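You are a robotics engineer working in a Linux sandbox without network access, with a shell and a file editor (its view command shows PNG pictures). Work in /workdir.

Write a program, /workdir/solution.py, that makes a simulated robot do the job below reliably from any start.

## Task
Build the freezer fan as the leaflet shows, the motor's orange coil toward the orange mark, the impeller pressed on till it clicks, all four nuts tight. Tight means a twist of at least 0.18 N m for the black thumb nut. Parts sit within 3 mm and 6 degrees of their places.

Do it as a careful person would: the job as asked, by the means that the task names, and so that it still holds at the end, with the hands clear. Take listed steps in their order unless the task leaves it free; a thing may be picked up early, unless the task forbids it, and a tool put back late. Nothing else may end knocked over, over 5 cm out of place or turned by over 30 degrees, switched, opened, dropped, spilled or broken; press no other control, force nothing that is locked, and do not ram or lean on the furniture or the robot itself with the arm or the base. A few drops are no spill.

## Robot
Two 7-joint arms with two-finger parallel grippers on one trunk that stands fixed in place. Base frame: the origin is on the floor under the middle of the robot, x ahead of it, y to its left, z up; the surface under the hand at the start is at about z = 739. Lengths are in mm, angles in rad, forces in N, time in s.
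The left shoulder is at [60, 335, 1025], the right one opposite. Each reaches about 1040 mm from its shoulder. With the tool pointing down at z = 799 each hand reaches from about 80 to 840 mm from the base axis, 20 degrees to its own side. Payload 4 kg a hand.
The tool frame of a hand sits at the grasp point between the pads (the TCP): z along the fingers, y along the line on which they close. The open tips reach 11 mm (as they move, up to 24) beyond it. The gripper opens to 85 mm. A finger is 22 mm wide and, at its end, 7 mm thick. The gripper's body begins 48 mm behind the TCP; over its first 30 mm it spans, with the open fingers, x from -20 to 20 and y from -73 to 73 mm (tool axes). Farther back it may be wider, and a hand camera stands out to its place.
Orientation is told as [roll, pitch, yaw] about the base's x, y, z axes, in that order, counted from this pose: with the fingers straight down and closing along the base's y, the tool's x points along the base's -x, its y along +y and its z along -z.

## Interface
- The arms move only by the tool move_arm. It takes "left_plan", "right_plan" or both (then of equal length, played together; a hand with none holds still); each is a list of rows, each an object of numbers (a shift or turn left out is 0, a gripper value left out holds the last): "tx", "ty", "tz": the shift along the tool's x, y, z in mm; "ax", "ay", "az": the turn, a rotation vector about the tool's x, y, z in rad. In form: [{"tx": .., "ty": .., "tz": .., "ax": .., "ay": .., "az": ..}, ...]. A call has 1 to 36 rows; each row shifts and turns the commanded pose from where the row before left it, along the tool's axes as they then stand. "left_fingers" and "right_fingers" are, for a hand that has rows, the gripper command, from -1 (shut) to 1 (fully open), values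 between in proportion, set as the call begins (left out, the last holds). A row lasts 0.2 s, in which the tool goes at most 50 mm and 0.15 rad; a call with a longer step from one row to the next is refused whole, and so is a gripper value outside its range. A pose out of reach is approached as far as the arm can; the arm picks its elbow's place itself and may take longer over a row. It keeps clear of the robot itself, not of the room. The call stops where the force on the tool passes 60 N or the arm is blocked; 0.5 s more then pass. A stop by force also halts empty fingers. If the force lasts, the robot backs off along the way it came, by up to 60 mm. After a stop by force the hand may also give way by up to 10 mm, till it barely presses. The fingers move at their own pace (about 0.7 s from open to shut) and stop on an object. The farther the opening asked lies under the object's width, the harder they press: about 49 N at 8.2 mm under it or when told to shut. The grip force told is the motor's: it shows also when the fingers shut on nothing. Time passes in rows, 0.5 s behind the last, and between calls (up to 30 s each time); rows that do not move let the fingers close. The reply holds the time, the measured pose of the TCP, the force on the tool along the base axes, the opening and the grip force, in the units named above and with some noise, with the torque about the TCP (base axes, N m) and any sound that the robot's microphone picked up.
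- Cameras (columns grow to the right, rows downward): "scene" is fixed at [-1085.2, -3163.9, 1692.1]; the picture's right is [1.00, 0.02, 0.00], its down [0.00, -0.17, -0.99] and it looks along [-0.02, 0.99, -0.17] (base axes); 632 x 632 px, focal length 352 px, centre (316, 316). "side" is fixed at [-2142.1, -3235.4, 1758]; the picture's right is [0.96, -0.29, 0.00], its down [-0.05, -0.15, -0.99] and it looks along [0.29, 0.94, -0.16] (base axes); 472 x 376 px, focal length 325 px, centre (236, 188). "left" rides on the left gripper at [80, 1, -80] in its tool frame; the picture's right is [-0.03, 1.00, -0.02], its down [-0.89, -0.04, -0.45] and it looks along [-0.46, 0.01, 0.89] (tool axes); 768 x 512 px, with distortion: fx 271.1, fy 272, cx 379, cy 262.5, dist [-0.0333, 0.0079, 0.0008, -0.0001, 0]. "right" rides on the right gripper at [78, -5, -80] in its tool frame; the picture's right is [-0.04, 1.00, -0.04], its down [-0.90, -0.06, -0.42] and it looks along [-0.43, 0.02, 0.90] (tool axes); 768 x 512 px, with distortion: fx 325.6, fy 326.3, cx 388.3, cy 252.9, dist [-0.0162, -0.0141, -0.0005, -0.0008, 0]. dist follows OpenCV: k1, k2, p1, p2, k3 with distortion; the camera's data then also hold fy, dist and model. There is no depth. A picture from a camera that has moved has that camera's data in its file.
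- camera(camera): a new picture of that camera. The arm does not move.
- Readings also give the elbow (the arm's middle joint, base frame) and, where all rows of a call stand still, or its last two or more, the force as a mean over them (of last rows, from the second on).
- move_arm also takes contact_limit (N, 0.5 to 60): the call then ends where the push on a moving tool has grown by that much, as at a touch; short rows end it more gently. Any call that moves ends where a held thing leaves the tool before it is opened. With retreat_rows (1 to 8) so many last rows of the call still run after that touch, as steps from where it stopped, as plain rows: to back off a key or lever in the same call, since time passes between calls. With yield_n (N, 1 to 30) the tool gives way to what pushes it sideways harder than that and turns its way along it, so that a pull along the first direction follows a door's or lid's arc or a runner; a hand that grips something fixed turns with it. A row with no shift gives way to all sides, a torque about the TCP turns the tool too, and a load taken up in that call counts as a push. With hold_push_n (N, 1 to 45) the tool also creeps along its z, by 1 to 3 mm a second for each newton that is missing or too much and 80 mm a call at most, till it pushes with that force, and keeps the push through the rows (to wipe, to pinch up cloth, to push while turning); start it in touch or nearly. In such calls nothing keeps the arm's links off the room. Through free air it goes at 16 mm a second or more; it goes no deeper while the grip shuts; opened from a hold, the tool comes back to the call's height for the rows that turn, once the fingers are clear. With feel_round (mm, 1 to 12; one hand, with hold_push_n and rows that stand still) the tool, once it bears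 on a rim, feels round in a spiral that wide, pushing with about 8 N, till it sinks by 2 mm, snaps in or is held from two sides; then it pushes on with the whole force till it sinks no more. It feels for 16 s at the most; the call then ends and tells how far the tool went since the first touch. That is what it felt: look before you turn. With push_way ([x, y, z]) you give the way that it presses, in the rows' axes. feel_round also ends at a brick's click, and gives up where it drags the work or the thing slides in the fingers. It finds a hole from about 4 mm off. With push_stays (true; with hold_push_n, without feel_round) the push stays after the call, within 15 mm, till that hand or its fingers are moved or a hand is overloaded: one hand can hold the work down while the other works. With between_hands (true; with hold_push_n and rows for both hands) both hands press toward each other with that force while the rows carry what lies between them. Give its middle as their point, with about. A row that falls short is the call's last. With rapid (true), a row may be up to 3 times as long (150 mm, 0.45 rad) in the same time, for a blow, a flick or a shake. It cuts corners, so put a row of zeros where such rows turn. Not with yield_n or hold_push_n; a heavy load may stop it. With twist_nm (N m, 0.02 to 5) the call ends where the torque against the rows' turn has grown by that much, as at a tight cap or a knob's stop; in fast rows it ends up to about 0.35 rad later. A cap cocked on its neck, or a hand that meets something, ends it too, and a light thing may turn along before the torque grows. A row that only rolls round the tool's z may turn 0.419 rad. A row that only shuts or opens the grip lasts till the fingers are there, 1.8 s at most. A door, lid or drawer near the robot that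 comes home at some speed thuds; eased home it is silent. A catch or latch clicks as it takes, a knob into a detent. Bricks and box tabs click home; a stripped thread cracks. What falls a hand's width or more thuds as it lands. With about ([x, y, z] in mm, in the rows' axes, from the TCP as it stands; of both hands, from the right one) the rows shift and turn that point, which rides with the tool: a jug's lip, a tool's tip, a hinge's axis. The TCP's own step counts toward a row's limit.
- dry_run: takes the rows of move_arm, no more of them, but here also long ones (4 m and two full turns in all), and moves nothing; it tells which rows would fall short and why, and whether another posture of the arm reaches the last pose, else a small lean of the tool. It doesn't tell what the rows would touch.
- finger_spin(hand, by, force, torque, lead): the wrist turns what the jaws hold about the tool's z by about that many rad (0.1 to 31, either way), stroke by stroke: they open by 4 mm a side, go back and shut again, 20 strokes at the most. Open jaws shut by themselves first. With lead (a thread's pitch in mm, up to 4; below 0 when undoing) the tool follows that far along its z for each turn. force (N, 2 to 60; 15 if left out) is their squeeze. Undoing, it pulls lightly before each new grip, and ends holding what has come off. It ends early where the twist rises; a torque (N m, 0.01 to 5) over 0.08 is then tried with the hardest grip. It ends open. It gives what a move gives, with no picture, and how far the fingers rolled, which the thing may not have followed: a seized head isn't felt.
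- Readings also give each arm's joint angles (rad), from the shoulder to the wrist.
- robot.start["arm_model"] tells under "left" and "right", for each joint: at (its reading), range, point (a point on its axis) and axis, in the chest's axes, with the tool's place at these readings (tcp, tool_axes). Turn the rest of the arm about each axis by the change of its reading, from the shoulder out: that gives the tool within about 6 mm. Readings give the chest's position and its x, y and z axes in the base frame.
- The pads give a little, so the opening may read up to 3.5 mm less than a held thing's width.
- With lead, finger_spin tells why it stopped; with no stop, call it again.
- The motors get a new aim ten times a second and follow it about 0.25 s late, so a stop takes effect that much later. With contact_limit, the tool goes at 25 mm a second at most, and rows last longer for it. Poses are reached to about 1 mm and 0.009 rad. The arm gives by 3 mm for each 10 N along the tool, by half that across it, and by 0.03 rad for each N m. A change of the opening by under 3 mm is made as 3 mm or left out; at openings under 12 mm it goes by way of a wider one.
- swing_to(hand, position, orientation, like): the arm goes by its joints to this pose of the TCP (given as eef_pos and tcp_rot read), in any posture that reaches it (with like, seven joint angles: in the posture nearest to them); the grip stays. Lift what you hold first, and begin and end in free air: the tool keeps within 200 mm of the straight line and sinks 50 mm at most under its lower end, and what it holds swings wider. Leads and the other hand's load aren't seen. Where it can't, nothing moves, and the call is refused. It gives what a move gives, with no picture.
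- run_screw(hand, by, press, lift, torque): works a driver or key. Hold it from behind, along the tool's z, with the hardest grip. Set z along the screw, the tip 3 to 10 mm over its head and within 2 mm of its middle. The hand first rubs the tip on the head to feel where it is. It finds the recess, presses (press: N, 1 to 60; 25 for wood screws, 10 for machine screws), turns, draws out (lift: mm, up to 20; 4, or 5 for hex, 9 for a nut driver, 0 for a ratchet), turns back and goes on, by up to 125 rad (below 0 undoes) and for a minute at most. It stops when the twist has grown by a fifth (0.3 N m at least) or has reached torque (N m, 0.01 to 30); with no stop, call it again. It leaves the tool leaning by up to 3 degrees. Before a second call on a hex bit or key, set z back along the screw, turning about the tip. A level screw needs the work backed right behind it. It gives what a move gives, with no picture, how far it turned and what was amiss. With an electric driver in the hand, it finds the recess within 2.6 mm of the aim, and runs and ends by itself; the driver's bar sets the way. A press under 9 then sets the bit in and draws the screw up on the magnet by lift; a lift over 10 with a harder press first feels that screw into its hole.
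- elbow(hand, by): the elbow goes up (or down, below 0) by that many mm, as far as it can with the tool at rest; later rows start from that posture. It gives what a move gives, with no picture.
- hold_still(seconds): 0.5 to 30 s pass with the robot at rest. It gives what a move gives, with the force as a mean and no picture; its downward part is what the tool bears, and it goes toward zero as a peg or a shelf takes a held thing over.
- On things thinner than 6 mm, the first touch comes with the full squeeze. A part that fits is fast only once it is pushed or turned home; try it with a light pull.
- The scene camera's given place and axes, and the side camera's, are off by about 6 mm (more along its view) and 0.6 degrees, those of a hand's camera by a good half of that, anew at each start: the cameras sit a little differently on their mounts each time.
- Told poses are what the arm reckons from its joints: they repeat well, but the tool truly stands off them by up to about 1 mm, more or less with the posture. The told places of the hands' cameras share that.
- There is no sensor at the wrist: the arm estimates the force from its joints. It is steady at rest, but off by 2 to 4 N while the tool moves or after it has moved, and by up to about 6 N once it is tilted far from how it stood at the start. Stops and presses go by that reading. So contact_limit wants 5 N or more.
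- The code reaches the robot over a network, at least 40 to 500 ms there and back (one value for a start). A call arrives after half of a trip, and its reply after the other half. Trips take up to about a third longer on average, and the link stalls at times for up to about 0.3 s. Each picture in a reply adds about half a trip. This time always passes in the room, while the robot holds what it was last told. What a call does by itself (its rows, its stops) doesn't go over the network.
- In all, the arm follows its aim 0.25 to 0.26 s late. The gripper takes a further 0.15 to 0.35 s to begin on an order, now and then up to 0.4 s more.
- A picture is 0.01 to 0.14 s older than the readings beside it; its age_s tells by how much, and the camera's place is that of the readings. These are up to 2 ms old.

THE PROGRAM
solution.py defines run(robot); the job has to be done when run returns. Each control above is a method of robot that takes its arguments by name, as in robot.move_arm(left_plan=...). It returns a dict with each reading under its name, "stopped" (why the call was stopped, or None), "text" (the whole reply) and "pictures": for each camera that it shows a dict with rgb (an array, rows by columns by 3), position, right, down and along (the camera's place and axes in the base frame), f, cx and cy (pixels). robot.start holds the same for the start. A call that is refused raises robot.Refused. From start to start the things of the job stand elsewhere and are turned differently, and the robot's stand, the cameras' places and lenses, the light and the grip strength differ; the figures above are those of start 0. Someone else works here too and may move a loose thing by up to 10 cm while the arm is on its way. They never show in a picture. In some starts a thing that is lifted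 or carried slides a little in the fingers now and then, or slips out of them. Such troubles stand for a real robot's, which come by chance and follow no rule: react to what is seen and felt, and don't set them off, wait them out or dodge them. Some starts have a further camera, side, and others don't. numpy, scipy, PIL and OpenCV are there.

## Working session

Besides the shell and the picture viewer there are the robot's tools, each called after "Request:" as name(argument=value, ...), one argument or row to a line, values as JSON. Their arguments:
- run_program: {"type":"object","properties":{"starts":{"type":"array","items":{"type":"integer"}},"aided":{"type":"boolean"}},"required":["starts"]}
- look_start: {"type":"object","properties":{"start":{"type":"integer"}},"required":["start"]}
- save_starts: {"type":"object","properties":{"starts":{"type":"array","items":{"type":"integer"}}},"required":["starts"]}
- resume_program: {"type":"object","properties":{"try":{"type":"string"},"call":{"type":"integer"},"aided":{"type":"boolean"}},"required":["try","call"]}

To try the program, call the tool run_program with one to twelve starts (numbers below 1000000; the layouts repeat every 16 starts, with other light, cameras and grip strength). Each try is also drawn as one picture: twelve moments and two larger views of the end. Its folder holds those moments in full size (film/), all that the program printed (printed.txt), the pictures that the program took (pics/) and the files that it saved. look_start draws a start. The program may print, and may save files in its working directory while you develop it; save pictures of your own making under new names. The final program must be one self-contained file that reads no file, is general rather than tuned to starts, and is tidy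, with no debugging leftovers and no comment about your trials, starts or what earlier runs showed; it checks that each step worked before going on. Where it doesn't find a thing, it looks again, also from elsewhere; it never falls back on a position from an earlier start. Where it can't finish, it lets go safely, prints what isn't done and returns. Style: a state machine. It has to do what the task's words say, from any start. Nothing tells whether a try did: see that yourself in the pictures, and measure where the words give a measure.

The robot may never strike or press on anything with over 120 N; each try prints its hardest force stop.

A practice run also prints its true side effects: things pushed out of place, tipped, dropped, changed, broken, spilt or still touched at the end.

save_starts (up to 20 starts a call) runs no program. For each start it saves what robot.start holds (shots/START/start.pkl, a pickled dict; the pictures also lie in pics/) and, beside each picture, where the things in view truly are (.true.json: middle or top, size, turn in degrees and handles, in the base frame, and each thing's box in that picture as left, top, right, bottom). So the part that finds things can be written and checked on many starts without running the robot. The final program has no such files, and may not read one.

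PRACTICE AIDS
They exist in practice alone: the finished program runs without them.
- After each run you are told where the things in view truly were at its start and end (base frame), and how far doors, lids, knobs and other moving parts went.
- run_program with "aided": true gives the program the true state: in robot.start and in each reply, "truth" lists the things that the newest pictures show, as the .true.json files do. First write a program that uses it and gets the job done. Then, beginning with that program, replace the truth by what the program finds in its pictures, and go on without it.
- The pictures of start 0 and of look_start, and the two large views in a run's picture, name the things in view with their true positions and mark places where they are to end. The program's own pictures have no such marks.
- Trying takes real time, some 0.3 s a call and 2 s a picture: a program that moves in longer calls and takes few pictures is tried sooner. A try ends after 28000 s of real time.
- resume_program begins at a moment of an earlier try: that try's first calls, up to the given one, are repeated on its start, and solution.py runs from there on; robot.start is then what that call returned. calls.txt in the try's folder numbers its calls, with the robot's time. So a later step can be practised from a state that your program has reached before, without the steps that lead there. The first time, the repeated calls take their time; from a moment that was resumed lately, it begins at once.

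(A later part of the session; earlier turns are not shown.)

```bash
cd /workdir && ls -la . src dev && wc -l src/*.py && cat src/a_geometry.py src/b_shapes.py
```

```text
.:
total 60
drwxr-xr-x  8 agent agent  4096 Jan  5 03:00 .
drwxr-xr-x 22 root  root   4096 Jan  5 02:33 ..
drwxr-xr-x  2 agent agent  4096 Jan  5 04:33 dev
drwxr-xr-x  2 agent agent  4096 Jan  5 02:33 pics
drwxr-xr-x 20 agent agent  4096 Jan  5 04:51 runs
drwxr-xr-x 31 agent agent  4096 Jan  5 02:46 shots
-rw-r--r--  1 agent agent 21799 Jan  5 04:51 solution.py
drwxr-xr-x  2 agent agent  4096 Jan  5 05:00 src
drwxr-xr-x  3 agent agent  4096 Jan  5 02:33 start0
-rw-r--r--  1 agent agent   710 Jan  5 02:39 truth.py

dev:
total 53672
drwxr-xr-x 2 agent agent     4096 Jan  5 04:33 .
drwxr-xr-x 8 agent agent     4096 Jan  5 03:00 ..
-rw-r--r-- 1 agent agent     2204 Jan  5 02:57 ba0.py
-rw-r--r-- 1 agent agent     2348 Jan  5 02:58 ba1.py
-rw-r--r-- 1 agent agent     2810 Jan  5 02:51 base0.py
-rw-r--r-- 1 agent agent      680 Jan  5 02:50 cam0.py
-rw-r--r-- 1 agent agent     2924 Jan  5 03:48 collect.py
-rw-r--r-- 1 agent agent     2631 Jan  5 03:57 data.py
-rw-r--r-- 1 agent agent     2910 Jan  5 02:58 dense0.py
-rw-r--r-- 1 agent agent     6180 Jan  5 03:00 dims.py
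-rw-r--r-- 1 agent agent     1169 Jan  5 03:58 dims2.py
-rw-r--r-- 1 agent agent     3148 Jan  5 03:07 exp1.py
-rw-r--r-- 1 agent agent      571 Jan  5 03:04 exp2.py
-rw-r--r-- 1 agent agent     1433 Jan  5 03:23 exp3.py
-rw-r--r-- 1 agent agent      601 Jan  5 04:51 exp4.py
-rw-r--r-- 1 agent agent     1937 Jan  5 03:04 expbase.py
-rw-r--r-- 1 agent agent    17241 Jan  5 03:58 fits.pkl
-rw-r--r-- 1 agent agent     1676 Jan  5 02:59 geo0.py
-rw-r--r-- 1 agent agent 54604236 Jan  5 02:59 geoviews.pkl
-rw-r--r-- 1 agent agent    19261 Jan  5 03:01 head.py
-rw-r--r-- 1 agent agent     1010 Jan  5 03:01 log.py
-rw-r--r-- 1 agent agent     1050 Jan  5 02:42 mont.py
-rw-r--r-- 1 agent agent     1921 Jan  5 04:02 mounts.pkl
-rw-r--r-- 1 agent agent   216675 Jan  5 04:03 points.pkl
-rw-r--r-- 1 agent agent      211 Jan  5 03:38 show.sh
-rw-r--r-- 1 agent agent     1593 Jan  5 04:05 t_find.py

src:
total 92
drwxr-xr-x 2 agent agent 4096 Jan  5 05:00 .
drwxr-xr-x 8 agent agent 4096 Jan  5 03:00 ..
-rw-r--r-- 1 agent agent 3370 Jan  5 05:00 a_geometry.py
-rw-r--r-- 1 agent agent 4775 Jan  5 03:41 b_shapes.py
-rw-r--r-- 1 agent agent 6561 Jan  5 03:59 c_view.py
-rw-r--r-- 1 agent agent 9571 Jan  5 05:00 d_parts.py
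-rw-r--r-- 1 agent agent 2674 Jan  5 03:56 e1_stereo.py
-rw-r--r-- 1 agent agent 4576 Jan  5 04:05 e2_fit.py
-rw-r--r-- 1 agent agent 4022 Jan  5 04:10 e3_bench.py
-rw-r--r-- 1 agent agent 6557 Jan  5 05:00 e4_find.py
-rw-r--r-- 1 agent agent 8909 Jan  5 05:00 f_arm.py
-rw-r--r-- 1 agent agent 5755 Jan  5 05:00 h_space.py
-rw-r--r-- 1 agent agent 6559 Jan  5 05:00 i_grasp.py
  125 src/a_geometry.py
  108 src/b_shapes.py
  129 src/c_view.py
  195 src/d_parts.py
   51 src/e1_stereo.py
   91 src/e2_fit.py
   87 src/e3_bench.py
  113 src/e4_find.py
  180 src/f_arm.py
  112 src/h_space.py
  131 src/i_grasp.py
 1322 total
"""Builds the freezer fan in the leaflet's order.

The hand cameras are calibrated on the bench's grain, the parts are found by fitting their edges in
several pictures, and a state machine (class Job) then fetches, fits and checks one part after another.
Lengths are in mm, angles in rad; a pose is a 4 x 4 matrix in the base frame.
"""
import itertools
from collections import namedtuple
from dataclasses import dataclass, field, replace
from functools import cache, cached_property

import cv2
import numpy as np
from scipy import ndimage, sparse
from scipy.optimize import least_squares
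from scipy.sparse.csgraph import dijkstra
from scipy.spatial.transform import Rotation

# ---------------------------------------------------------------------------------------- geometry

PI, TAU = np.pi, 2 * np.pi
X, Y, Z = np.eye(3)
DOWN = np.diag([-1.0, 1.0, -1.0])


def norm(v):
    return np.linalg.norm(v, axis=-1)


def dot(a, b):
    return (a * b).sum(-1)


def unit(v):
    return v / np.maximum(norm(v), 1e-9)[..., None]


def wrap(angle):
    return (angle + PI) % TAU - PI


def turn(rotvec):
    return Rotation.from_rotvec(rotvec).as_matrix()


def rotvec_of(matrix):
    return Rotation.from_matrix(matrix[..., :3, :3]).as_rotvec()


def pose_of(position=(0, 0, 0), rotation=None):
    pose = np.eye(4)
    pose[:3, 3] = position
    if rotation is not None:
        pose[:3, :3] = rotation
    return pose


def inverse(pose):
    return pose_of(-pose[:3, 3] @ pose[:3, :3], pose[:3, :3].T)


def apply(pose, points):
    return points @ pose[:3, :3].T + pose[:3, 3]


def raised(pose, by):
    return pose_of(Z * by) @ pose


def spun(angle):
    return pose_of(rotation=turn(Z * angle))


def swing(source, target):
    """The shortest turn that takes one unit vector to another, as a rotation vector."""
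    axis = np.cross(source, target)
    return unit(axis) * np.arctan2(norm(axis), source @ target)


def tilt_of(pose):
    return np.arccos(np.clip(pose[2, 2], -1, 1))


def yaw_of(pose):
    return np.arctan2(pose[1, 0], pose[0, 0])


def polar(radius, angle, z=0.0):
    return np.stack(np.broadcast_arrays(radius * np.cos(angle), radius * np.sin(angle), z), -1)


def blur(image, sigma):
    return cv2.GaussianBlur(np.asarray(image, np.float32), (0, 0), sigma)


def disc(radius):
    size = 2 * int(round(radius)) + 1
    return cv2.getStructuringElement(cv2.MORPH_ELLIPSE, (size, size))


def sample(image, pixels):
    """Bilinear values at an array of pixels with two leading axes; zero outside the image."""
    return cv2.remap(image, np.ascontiguousarray(pixels, np.float32), None, cv2.INTER_LINEAR)


@dataclass
class Grid:
    """Square cells over the ground that the arms can reach; rows run along y, columns along x."""
    cell: float
    low: tuple = (150.0, -760.0)
    high: tuple = (1150.0, 760.0)

    @property
    def shape(self):
        return tuple(np.ceil(np.subtract(self.high, self.low)[::-1] / self.cell).astype(int))

    def points(self, z):
        rows, columns = np.indices(self.shape)
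        return np.dstack([columns * self.cell + self.low[0], rows * self.cell + self.low[1], np.full(self.shape, z)])

    def index(self, points):
        return tuple(np.clip(((points[..., axis] - self.low[axis]) / self.cell + 0.5).astype(np.int32), 0, size - 1)
                     for axis, size in zip((1, 0), self.shape))


# ------------------------------------------------------------------------------------------ shapes


@dataclass
class Solid:
    """A box, or a cylinder about its own z; `hole` is the half size of an opening right through along z."""
    pose: np.ndarray
    half: np.ndarray
    round: bool = False
    hole: np.ndarray = None

    def sized(self, scale):
        return Solid(pose_of(self.pose[:3, 3] * scale, self.pose[:3, :3]), self.half * scale, self.round,
                     None if self.hole is None else self.hole * scale)

    def grown(self, by):
        return Solid(self.pose, np.maximum(self.half + by, 0.1), self.round,
                     None if self.hole is None else self.hole + (-by, -by, by))

    def _across(self, points, half):
        if self.round:
            return norm(points[..., :2]) - half[0]
        beyond = np.abs(points[..., :2]) - half[:2]
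        return norm(np.maximum(beyond, 0)) + np.minimum(beyond.max(-1), 0)

    def distance(self, points):
        local = apply(inverse(self.pose), points)
        across = self._across(local, self.half)
        if self.hole is not None:
            across = np.maximum(across, -self._across(local, self.hole))
        along = np.abs(local[..., 2]) - self.half[2]
        return np.hypot(np.maximum(across, 0), np.maximum(along, 0)) + np.minimum(np.maximum(across, along), 0)

    def _span(self, eye, rays, half):
        low, high = (-half - eye) / rays, (half - eye) / rays
        enter, leave = np.minimum(low, high).max(1), np.maximum(low, high).min(1)
        if self.round:
            flat = (rays[:, :2] ** 2).sum(1)
            middle = -(rays[:, :2] @ eye[:2]) / flat
            reach = np.sqrt(np.maximum(middle ** 2 - (eye[:2] @ eye[:2] - half[0] ** 2) / flat, 0))
            enter, leave = np.maximum(enter, middle - reach), np.minimum(leave, middle + reach)
        return np.maximum(np.minimum(leave, 1) - np.maximum(enter, 0), 0)

    def crossed(self, eye, points):
        """How much material lies on the way from the eye to each point."""
        rays = (points - eye) @ self.pose[:3, :3] + 1e-7
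        eye = apply(inverse(self.pose), eye)
        share = self._span(eye, rays, self.half)
        if self.hole is not None:
            share = share - self._span(eye, rays, self.hole)
        return share * norm(rays)

    def cloud(self, step):
        """Points on the surface, about `step` apart."""
        def spread(half):
            return np.linspace(-half, half, int(np.ceil(2 * half / step)) + 1)
        if self.round:
            inner = 0.0 if self.hole is None else self.hole[0]
            radii = (inner + self.half[0]) / 2 + spread((self.half[0] - inner) / 2)
            points = np.vstack([polar(r, np.linspace(0, TAU, int(TAU * r / step) + 3)[1:], z)
                                for r in radii for z in spread(self.half[2])])
        else:
            points = np.array(list(itertools.product(*map(spread, self.half))))
        points = apply(self.pose, points)
        return points[np.abs(self.distance(points)) < 0.01]


def block(half_x, half_y, low, high, at=(0, 0), yaw=0.0, hole=None):
    half = np.array([half_x, half_y, (high - low) / 2])
    pose = pose_of((at[0], at[1], (low + high) / 2), turn(Z * yaw))
    return Solid(pose, half, False, np.array([*hole, half[2]]) if hole else None)


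def tube(radius, low, high, at=(0, 0), bore=0.0):
    solid = block(radius, radius, low, high, at, hole=(bore, bore) if bore else None)
    solid.round = True
    return solid


def line(corners, closed=False, step=2.5, radius=0.0):
    """Edge samples (point, direction, radius) along a polyline; with a radius, both outlines of a rod."""
    corners = np.array(corners, float)
    rows = []
    for a, b in list(zip(corners, np.roll(corners, -1, 0)))[:None if closed else -1]:
        count = max(1, round(float(norm(b - a)) / step))
        for share, side in itertools.product((np.arange(count) + 0.5) / count, sorted({radius, -radius})):
            rows.append([*(a + share * (b - a)), *unit(b - a), side])
    return np.array(rows)


def circle(size, z, at=(0, 0), count=32, radius=0.0):
    angles = np.arange(count) * TAU / count
    rows = np.hstack([polar(size, angles, z) + (at[0], at[1], 0), polar(1.0, angles + PI / 2)])
    return np.vstack([np.c_[rows, np.full(count, side)] for side in sorted({radius, -radius})])


def rod(radius, low, high, at=(0, 0), step=2.5):
    return line([(at[0], at[1], low), (at[0], at[1], high)], step=step, radius=radius)


def corners_of(half_x, half_y, at=(0, 0)):
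    return np.array([(1, 1), (-1, 1), (-1, -1), (1, -1)]) * (half_x, half_y) + at


def frame(half_x, half_y, z, at=(0, 0), step=2.5):
    return line([(*corner, z) for corner in corners_of(half_x, half_y, at)], True, step)
```

```bash
cd /workdir && cat src/c_view.py src/d_parts.py
```

```text
# ---------------------------------------------------------------------------------------- pictures


@dataclass(eq=False)
class Mount:
    """How a hand camera truly stands against its told pose; all its pictures share this."""
    error: np.ndarray = field(default_factory=pose_of)


class View:
    """One picture of a hand camera, with the poses of the camera and of the hand that took it."""

    def __init__(self, picture, mount, told, tool, opening):
        self.rgb = np.ascontiguousarray(picture["rgb"], np.uint8)
        self.focal = np.array([picture["f"], picture.get("fy", picture["f"])], float)
        self.centre = np.array([picture["cx"], picture["cy"]], float)
        self.dist = np.array(picture.get("dist", np.zeros(5)), float)
        self.mount, self.told, self.tool, self.opening = mount, told, tool, opening

    @property
    def pose(self):
        return self.told @ self.mount.error

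    @property
    def eye(self):
        return self.pose[:3, 3]

    def project(self, points):
        local = (points - self.eye) @ self.pose[:3, :3]
        depth = np.maximum(local[..., 2], 1.0)
        x, y = local[..., 0] / depth, local[..., 1] / depth
        k1, k2, p1, p2, k3 = self.dist
        r2 = x * x + y * y
        gain = 1 + r2 * (k1 + r2 * (k2 + r2 * k3))
        flat = np.stack([x * gain + 2 * p1 * x * y + p2 * (r2 + 2 * x * x),
                         y * gain + 2 * p2 * x * y + p1 * (r2 + 2 * y * y)], -1)
        faithful = (depth > 10) & (r2 < 3.0) & (1 + r2 * (3 * k1 + 5 * k2 * r2) > 0.7)
        return np.where(faithful[..., None], flat * self.focal + self.centre, -99.0)

    def gains(self, points):
        """The pixels by which each point's image moves for a mm along x, y and z."""
        return 10 * (self.project(points[:, None] + 0.1 * np.eye(3)) - self.project(points)[:, None]).transpose(0, 2, 1)

    def rays(self, pixels):
        """Directions through the pixels, in the camera's own axes."""
        matrix = np.array([[self.focal[0], 0, self.centre[0]], [0, self.focal[1], self.centre[1]], [0, 0, 1]])
        flat = cv2.undistortPointsIter(np.asarray(pixels, float).reshape(-1, 1, 2), matrix, self.dist,
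                                       None, None, (cv2.TERM_CRITERIA_COUNT, 20, 0))[:, 0]
        return np.c_[flat, np.ones(len(flat))]

    def framed(self, pixels):
        return ((pixels > 4) & (pixels < np.array(self.rgb.shape[1::-1]) - 5)).all(-1)

    @cached_property
    def unhidden(self):
        """A mask of the pixels that the hand itself does not cover."""
        height, width = self.rgb.shape[:2]
        pixels = np.dstack(np.meshgrid(np.arange(1.5, width, 4), np.arange(1.5, height, 4)))
        camera = inverse(self.tool) @ self.pose
        ends = apply(camera, 300 * self.rays(pixels))
        hidden = sum(solid.crossed(camera[:3, 3], ends) for solid in finger_solids(self.opening, 1.2))
        return cv2.resize(np.uint8(hidden < 0.01).reshape(pixels.shape[:2]), (width, height))

    def shows(self, points):
        """Which points lie in the picture and not behind the hand."""
        pixels = self.project(points)
        framed = self.framed(pixels)
        columns, rows = np.moveaxis(np.where(framed[..., None], pixels + 0.5, 0).astype(int), -1, 0)
        return framed & (self.unhidden[rows, columns] > 0)

    @cached_property
    def slopes(self):
        smooth = blur(self.rgb, 0.8)
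        return [cv2.Sobel(smooth, -1, *order, scale=1 / 8) for order in ((1, 0), (0, 1))]

    @cached_property
    def faint(self):
        """The slope under which an edge is hardly told from the grain."""
        across, down = self.slopes
        return 1.0 + 2.0 * float(np.sqrt(np.percentile((across ** 2 + down ** 2).sum(2)[::4, ::4], 40)))

    @cached_property
    def grain(self):
        """For each pixel the doubled angle of its edge, as cosine and sine times the edge's clearness."""
        across, down = self.slopes
        xx, yy, xy = (across ** 2).sum(2), (down ** 2).sum(2), (across * down).sum(2)
        total = xx + yy + 0.3 * blur(xx + yy, 2.0) + (1.5 * self.faint) ** 2
        return np.dstack([(xx - yy) / total, 2 * xy / total]).astype(np.float32)

    def tint(self, colour):
        """How much of a colour each pixel has; only differences within a picture mean anything."""
        red, green, blue = cv2.split(np.log(blur(self.rgb, 0.7) + 15))
        if colour == "wiry":
            return 5 * blur(np.minimum(np.abs(green - blur(green, 2.5)), 0.12), 4)
        return {"white": blue, "black": -green, "green": green - np.maximum(red, blue), "orange": red - green,
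                "grey": blue - red}[colour]

    def edges_across(self, pixels, normals, span):
        """The edges met along each normal: their offsets in pixels and their clearness (0 where there is none)."""
        offsets = np.arange(-span, span + 0.1, 0.5)
        spots = pixels[:, None] + normals[:, None] * offsets[:, None]
        across, down = (sample(slope, spots) for slope in self.slopes)
        nx, ny = normals[:, :1, None], normals[:, 1:, None]
        slope, askew = norm(across * nx + down * ny), norm(down * nx - across * ny)
        before, here, after = slope[:, :-4], slope[:, 2:-2], slope[:, 4:]
        peak = (here > slope[:, 1:-3]) & (here >= slope[:, 3:-1]) & (here > before) & (here > after)
        shift = 0.5 * (after - before) / np.maximum(2 * here - before - after, 1e-6)
        clear = here ** 2 / (here ** 2 + 9 * askew[:, 2:-2] ** 2 + self.faint ** 2)
        rank = np.sqrt(here / (slope.max(1, keepdims=True) + 1e-6))
        return offsets[2:-2] + np.where(peak, shift, 0), np.where(peak, clear * clear * rank, 0)


def tip_reach(opening):
    """How far the finger tips stand out beyond the TCP; the fingers swing on links 55 mm long."""
    return 24.6 - 55 + np.sqrt(55 ** 2 - (opening / 2 - 6.3) ** 2)


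def finger_solids(opening, margin=0.0):
    """Pads, their backs and the links above them, in the tool's frame."""
    tip, solids = tip_reach(opening), []
    for side in (1, -1):
        for half_x, inner, outer, low, high in ((11, 0, 7, -38, 0), (7.5, 7, 10, -38, -3), (7.5, 7, 14, -38, -12),
                                                (14, 0, 24, -56, -36), (19.5, 0, 20, -62, -38)):
            at = (0, side * (opening + inner + outer) / 2)
            solids.append(block(half_x + margin, (outer - inner) / 2 + margin, tip + low, tip + high + margin, at))
    return solids + [block(20, min(opening / 2 + 42, 73), -60, tip - 56), block(20, 73, -90, -48),
                     tube(39, -150, -75)]


# ------------------------------------------------------------------------------------------- parts

ROUND = 24
STUDS = corners_of(62, 62)
DIAGONALS = PI / 4 + np.arange(4) * PI / 2
PLATE_TOP, STUD_TOP, SHAFT_TOP = 6.9, 114.1, 67.0
MARK = (0, -66)


@dataclass(eq=False)
class Model:
    """A kind of part, with z up from its foot. All parts of a kit share one scale, which is measured."""
    name: str
    colour: str
    painted: list  # the solids that have that colour
    plain: list  # its other solids
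    edges: list
    pinches: list  # where it can be gripped: middle, closing axis, width and reluctance
    fold: int = ROUND  # so many turns about z leave it alike
    two_sided: bool = False
    rests: tuple = ()  # turns onto the other faces that it can lie on
    scale: float = 1.0

    def sized(self, scale):
        by = scale / self.scale
        return replace(self, scale=scale, painted=[solid.sized(by) for solid in self.painted],
                       plain=[solid.sized(by) for solid in self.plain],
                       edges=[rows * (by, by, by, 1, 1, 1, by) for rows in self.edges],
                       pinches=[(np.multiply(at, by), axis, width * by, cost) for at, axis, width, cost in self.pinches])

    @property
    def solids(self):
        return self.painted + self.plain

    def distance(self, points):
        return np.min([solid.distance(points) for solid in self.solids], 0)

    @cached_property
    def rows(self):
        return np.vstack(self.edges)

    @cached_property
    def cloud(self):
        return np.vstack([solid.cloud(2.0) for solid in self.solids])

    @cached_property
    def probes(self):
        """Points a little under the coloured surface."""
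        points = np.vstack([solid.grown(-1.8).cloud(3.0) for solid in self.painted])
        return np.random.default_rng(0).permutation(points)[:300]

    @cached_property
    def turns(self):
        """All the moves that leave it alike."""
        flips = [pose_of(), pose_of(2 * self.middle, turn(X * PI))][:1 + self.two_sided]
        return np.array([flip @ spun(TAU * k / self.fold) for flip in flips for k in range(self.fold)])

    @cached_property
    def radius(self):
        return norm(self.cloud - self.middle).max()

    @cached_property
    def middle(self):
        """The middle of what has the colour."""
        first = self.painted[0].pose[:3, 3]
        return np.array([*first[:2], (self.probes[:, 2].min() + self.probes[:, 2].max()) / 2])

    @property
    def faces(self):
        return np.zeros(3), *self.rests

    def sector(self, rest):
        """The turn about the vertical after which it lies alike on that face."""
        return TAU / self.fold if abs(turn(rest)[2, 2]) > 0.9 else TAU / (1 + self.two_sided)

    def lying(self, rest, yaw, spot):
        """Its pose on one of its faces, with its middle over a spot of the ground."""
        rotation = turn(Z * yaw) @ turn(rest)
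        return pose_of(spot - (*(rotation @ self.middle)[:2], (self.cloud @ rotation[2]).min()), rotation)


def plate_model():
    ribs = [(1.5, 12.6, (33, 0)), (1.5, 12.6, (-33, 0)), (15.6, 1.5, (0, 27.1)), (15.6, 1.5, (0, -27.1))]
    return Model("base plate", "grey", [block(79, 79, 2.5, PLATE_TOP)],
                 [*(tube(3, PLATE_TOP, STUD_TOP, at) for at in STUDS), *(block(x, y, PLATE_TOP, 10, at) for x, y, at in ribs)],
                 [frame(79, 79, PLATE_TOP, step=4), frame(20, 8, PLATE_TOP, MARK),
                  *(rod(2.85, PLATE_TOP, STUD_TOP - 1, at, 4) for at in STUDS),
                  *(circle(2.1, STUD_TOP, at, 8) for at in STUDS)],
                 [((*STUDS[0], 75), polar(1.0, k * PI / 4), 5.8, 0.0) for k in range(4)], fold=4)


def cushion_model():
    walls = [((0, side * 22.2, 10), Y, 5, 0.0) for side in (1, -1)] + [((side * 28.2, 0, 10), X, 5, 0.3) for side in (1, -1)]
    return Model("cushion", "green", [block(30.8, 24.8, 0, 4), block(30.8, 24.8, 4, 10, hole=(26, 20))],
                 [block(30.8, 24.8, 10, 14, hole=(28.5, 22.5))],
                 [frame(30.8, 24.8, 0.5), frame(30.8, 24.8, 14), frame(26.2, 20.2, 10), frame(25.7, 19.7, 4.3),
                  *(rod(0, 0, 14, at) for at in corners_of(30.7, 24.7))],
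                 walls + [((x, 0, 5), Y, 49.6, 4.0) for x in (0, 14)], fold=2, rests=(Y * PI, Y * PI / 2))


def motor_model():
    coil = line([(-11.6, -31.8, 12.4), (11.6, -31.8, 12.4), (11.6, -31.8, 27.9), (-11.6, -31.8, 27.9)], True, radius=4.1)
    return Model("motor", "orange", [block(15.2, 8.2, 8.8, 31.5, (0, -27.2))],
                 [block(24.9, 18.9, 0, 31.8), tube(11, 31.8, 37), tube(3, 37, SHAFT_TOP)],
                 [frame(24.9, 18.9, 0), frame(24.9, 18.9, 31.8), *(rod(0, 0, 31.8, at) for at in corners_of(24.9, 18.9)),
                  circle(11, 36), rod(3, 40, SHAFT_TOP - 1), circle(1.9, SHAFT_TOP, count=8), coil],
                 [((0, 0, 23), X, 50, 0.0), ((0, -8.5, 20), Y, 55, 3.0)], fold=1, rests=(Y * PI / 2, -Y * PI / 2, -X * PI / 2))


def ring_model():
    return Model("drip ring", "orange", [tube(14.9, 0, 10, bore=4)], [],
                 [circle(14.9, 0.3), circle(14.9, 9.8), circle(3.5, 0.4, count=16), circle(3.5, 9.6, count=16), rod(14.9, 0, 10)],
                 [((0, 0, z), X, 30, 0.0) for z in (5, 6.5)] + [((8, 0, 5), Z, 10, 1.0)], two_sided=True, rests=(Y * PI / 2,))


def impeller_model():
    blade = np.array([(13.2, 4.3, 18.6), (27.3, 13.0, 18.5), (40.6, 21.9, 18.7), (48.5, 19.1, 18.7), (51.4, 8.5, 13.6),
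                      (51.9, -4.0, 7.9), (49.8, -14.9, 2.8), (41.4, -20.1, 2.8), (26.0, -14.4, 2.9), (12.2, -6.4, 2.9)])
    places = [spun(TAU * k / 5) for k in range(5)]
    vanes = [Solid(place @ pose_of((x, 0, 10.4), turn(X * pitch)), np.array([length, width, 0.8]))
             for place in places for x, length, width, pitch in ((20, 7, 12, 0.68), (33, 6, 18, 0.44), (45, 6, 20, 0.39))]
    return Model("impeller", "white", [tube(14, 0, 28.6), *vanes], [],
                 [circle(13.6, 28.2, count=48), rod(14, 20, 27.6), *(line(apply(place, blade)) for place in places)],
                 [((0, 0, z), X, 28, 0.0) for z in (25, 26)], fold=5)


def spacer_model():
    return Model("spacer", "white", [tube(9.8, 0, 50, bore=4.4)], [],
                 [circle(9.85, 0.2, count=24), circle(9.85, 49.8, count=24), circle(3.5, 1.4, count=16),
                  circle(3.5, 48.6, count=16), rod(10, 0, 50)],
                 [((0, 0, z), X, 19.6, 0.0) for z in (25, 36, 44)] + [((3, 0, 25), Z, 50, 1.0)],
                 two_sided=True, rests=(Y * PI / 2,))


def shroud_model():
    bosses = [rows for at in STUDS for rows in (circle(8.9, 0, at, 20), circle(8.9, 36.8, at, 20), rod(8.9, 0, 36.8, at),
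                                                circle(3.75, 35.4, at, 16))]
    return Model("shroud", "black", [tube(59.8, 0, 36.8, bore=55.8), *(tube(8.9, 0, 36.8, at, 4.4) for at in STUDS)],
                 [block(10.5, 2.7, 0, 28.4, polar(69.5, angle), angle) for angle in DIAGONALS],
                 [*(circle(size, z, count=80) for size in (56, 59.8) for z in (0, 36.8)), *bosses],
                 [((57.8, 0, 31), X, 4.8, 0.0)], fold=4)


def guard_model():
    eyes = [rows for at in STUDS for rows in (circle(8.45, 2.9, at, 24), circle(3.55, 2.9, at, 20))]
    return Model("guard", "wiry", [tube(58, 0, 0.1)],
                 [tube(11.6, 0, 16), *(tube(8.8, 0, 2.9, at, 3.7) for at in STUDS),
                  *(tube(size + 0.3, 3.2, 5, bore=size - 0.3) for size in (24, 36, 48, 59.3))],
                 [*(circle(size, 4.5, count=round(size / 2), radius=1.25) for size in (23.9, 36, 48, 59.3)), *eyes,
                  *(line(polar(np.array([15, 77]), angle, 1.2), step=5, radius=1.25) for angle in DIAGONALS),
                  circle(10.6, 15.2), rod(11.3, 2, 14)],
                 [((0, 0, 11.3), polar(1.0, k * PI / 6), 23.4, 0.0) for k in range(3)], fold=4)


def nut_model():
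    return Model("nut", "black", [tube(13.3, 3.5, 14.9, bore=3.2)], [tube(8, 0, 3.5, bore=3.2)],
                 [circle(13.7, 4.2), circle(13.6, 14.8), rod(14.1, 4, 14.9), circle(3.05, 15, count=24),
                  circle(3.05, 0, count=24), circle(8, 0, count=20)],
                 [((0, 0, 9.2), X, 26.4, 0.0), ((0, 0, 7.4), Z, 14.9, 1.0)], rests=(Y * PI / 2, Y * PI))


@dataclass(eq=False)
class Part:
    model: Model
    pose: np.ndarray

    @property
    def middle(self):
        return apply(self.pose, self.model.middle)

    @property
    def cloud(self):
        return apply(self.pose, self.model.cloud)

    def crossed(self, eye, points, solids=None):
        """How much of it lies on the way from the eye to each point."""
        back, total = inverse(self.pose), np.zeros(len(points))
        eye, points = apply(back, eye), apply(back, points)
        near = norm(np.cross(unit(points - eye), self.model.middle - eye)) < self.model.radius
        if near.any():
            total[near] = sum(solid.crossed(eye, points[near]) for solid in (self.model.solids if solids is None else solids))
        return total

    def outline(self, eye, outset=1.0):
        """Points of its edges as seen from the eye, and their directions."""
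        rows = self.model.rows
        points, along = apply(self.pose, rows[:, :3]), rows[:, 3:6] @ self.pose[:3, :3].T
        return points + outset * rows[:, 6:] * unit(np.cross(along, points - eye)), along

    def visible(self, view, others=()):
        points = self.outline(view.eye, 1.07)[0]
        hidden = sum(part.crossed(view.eye, points) for part in (self, *others))
        return view.shows(points) & (hidden < 1.2)
```

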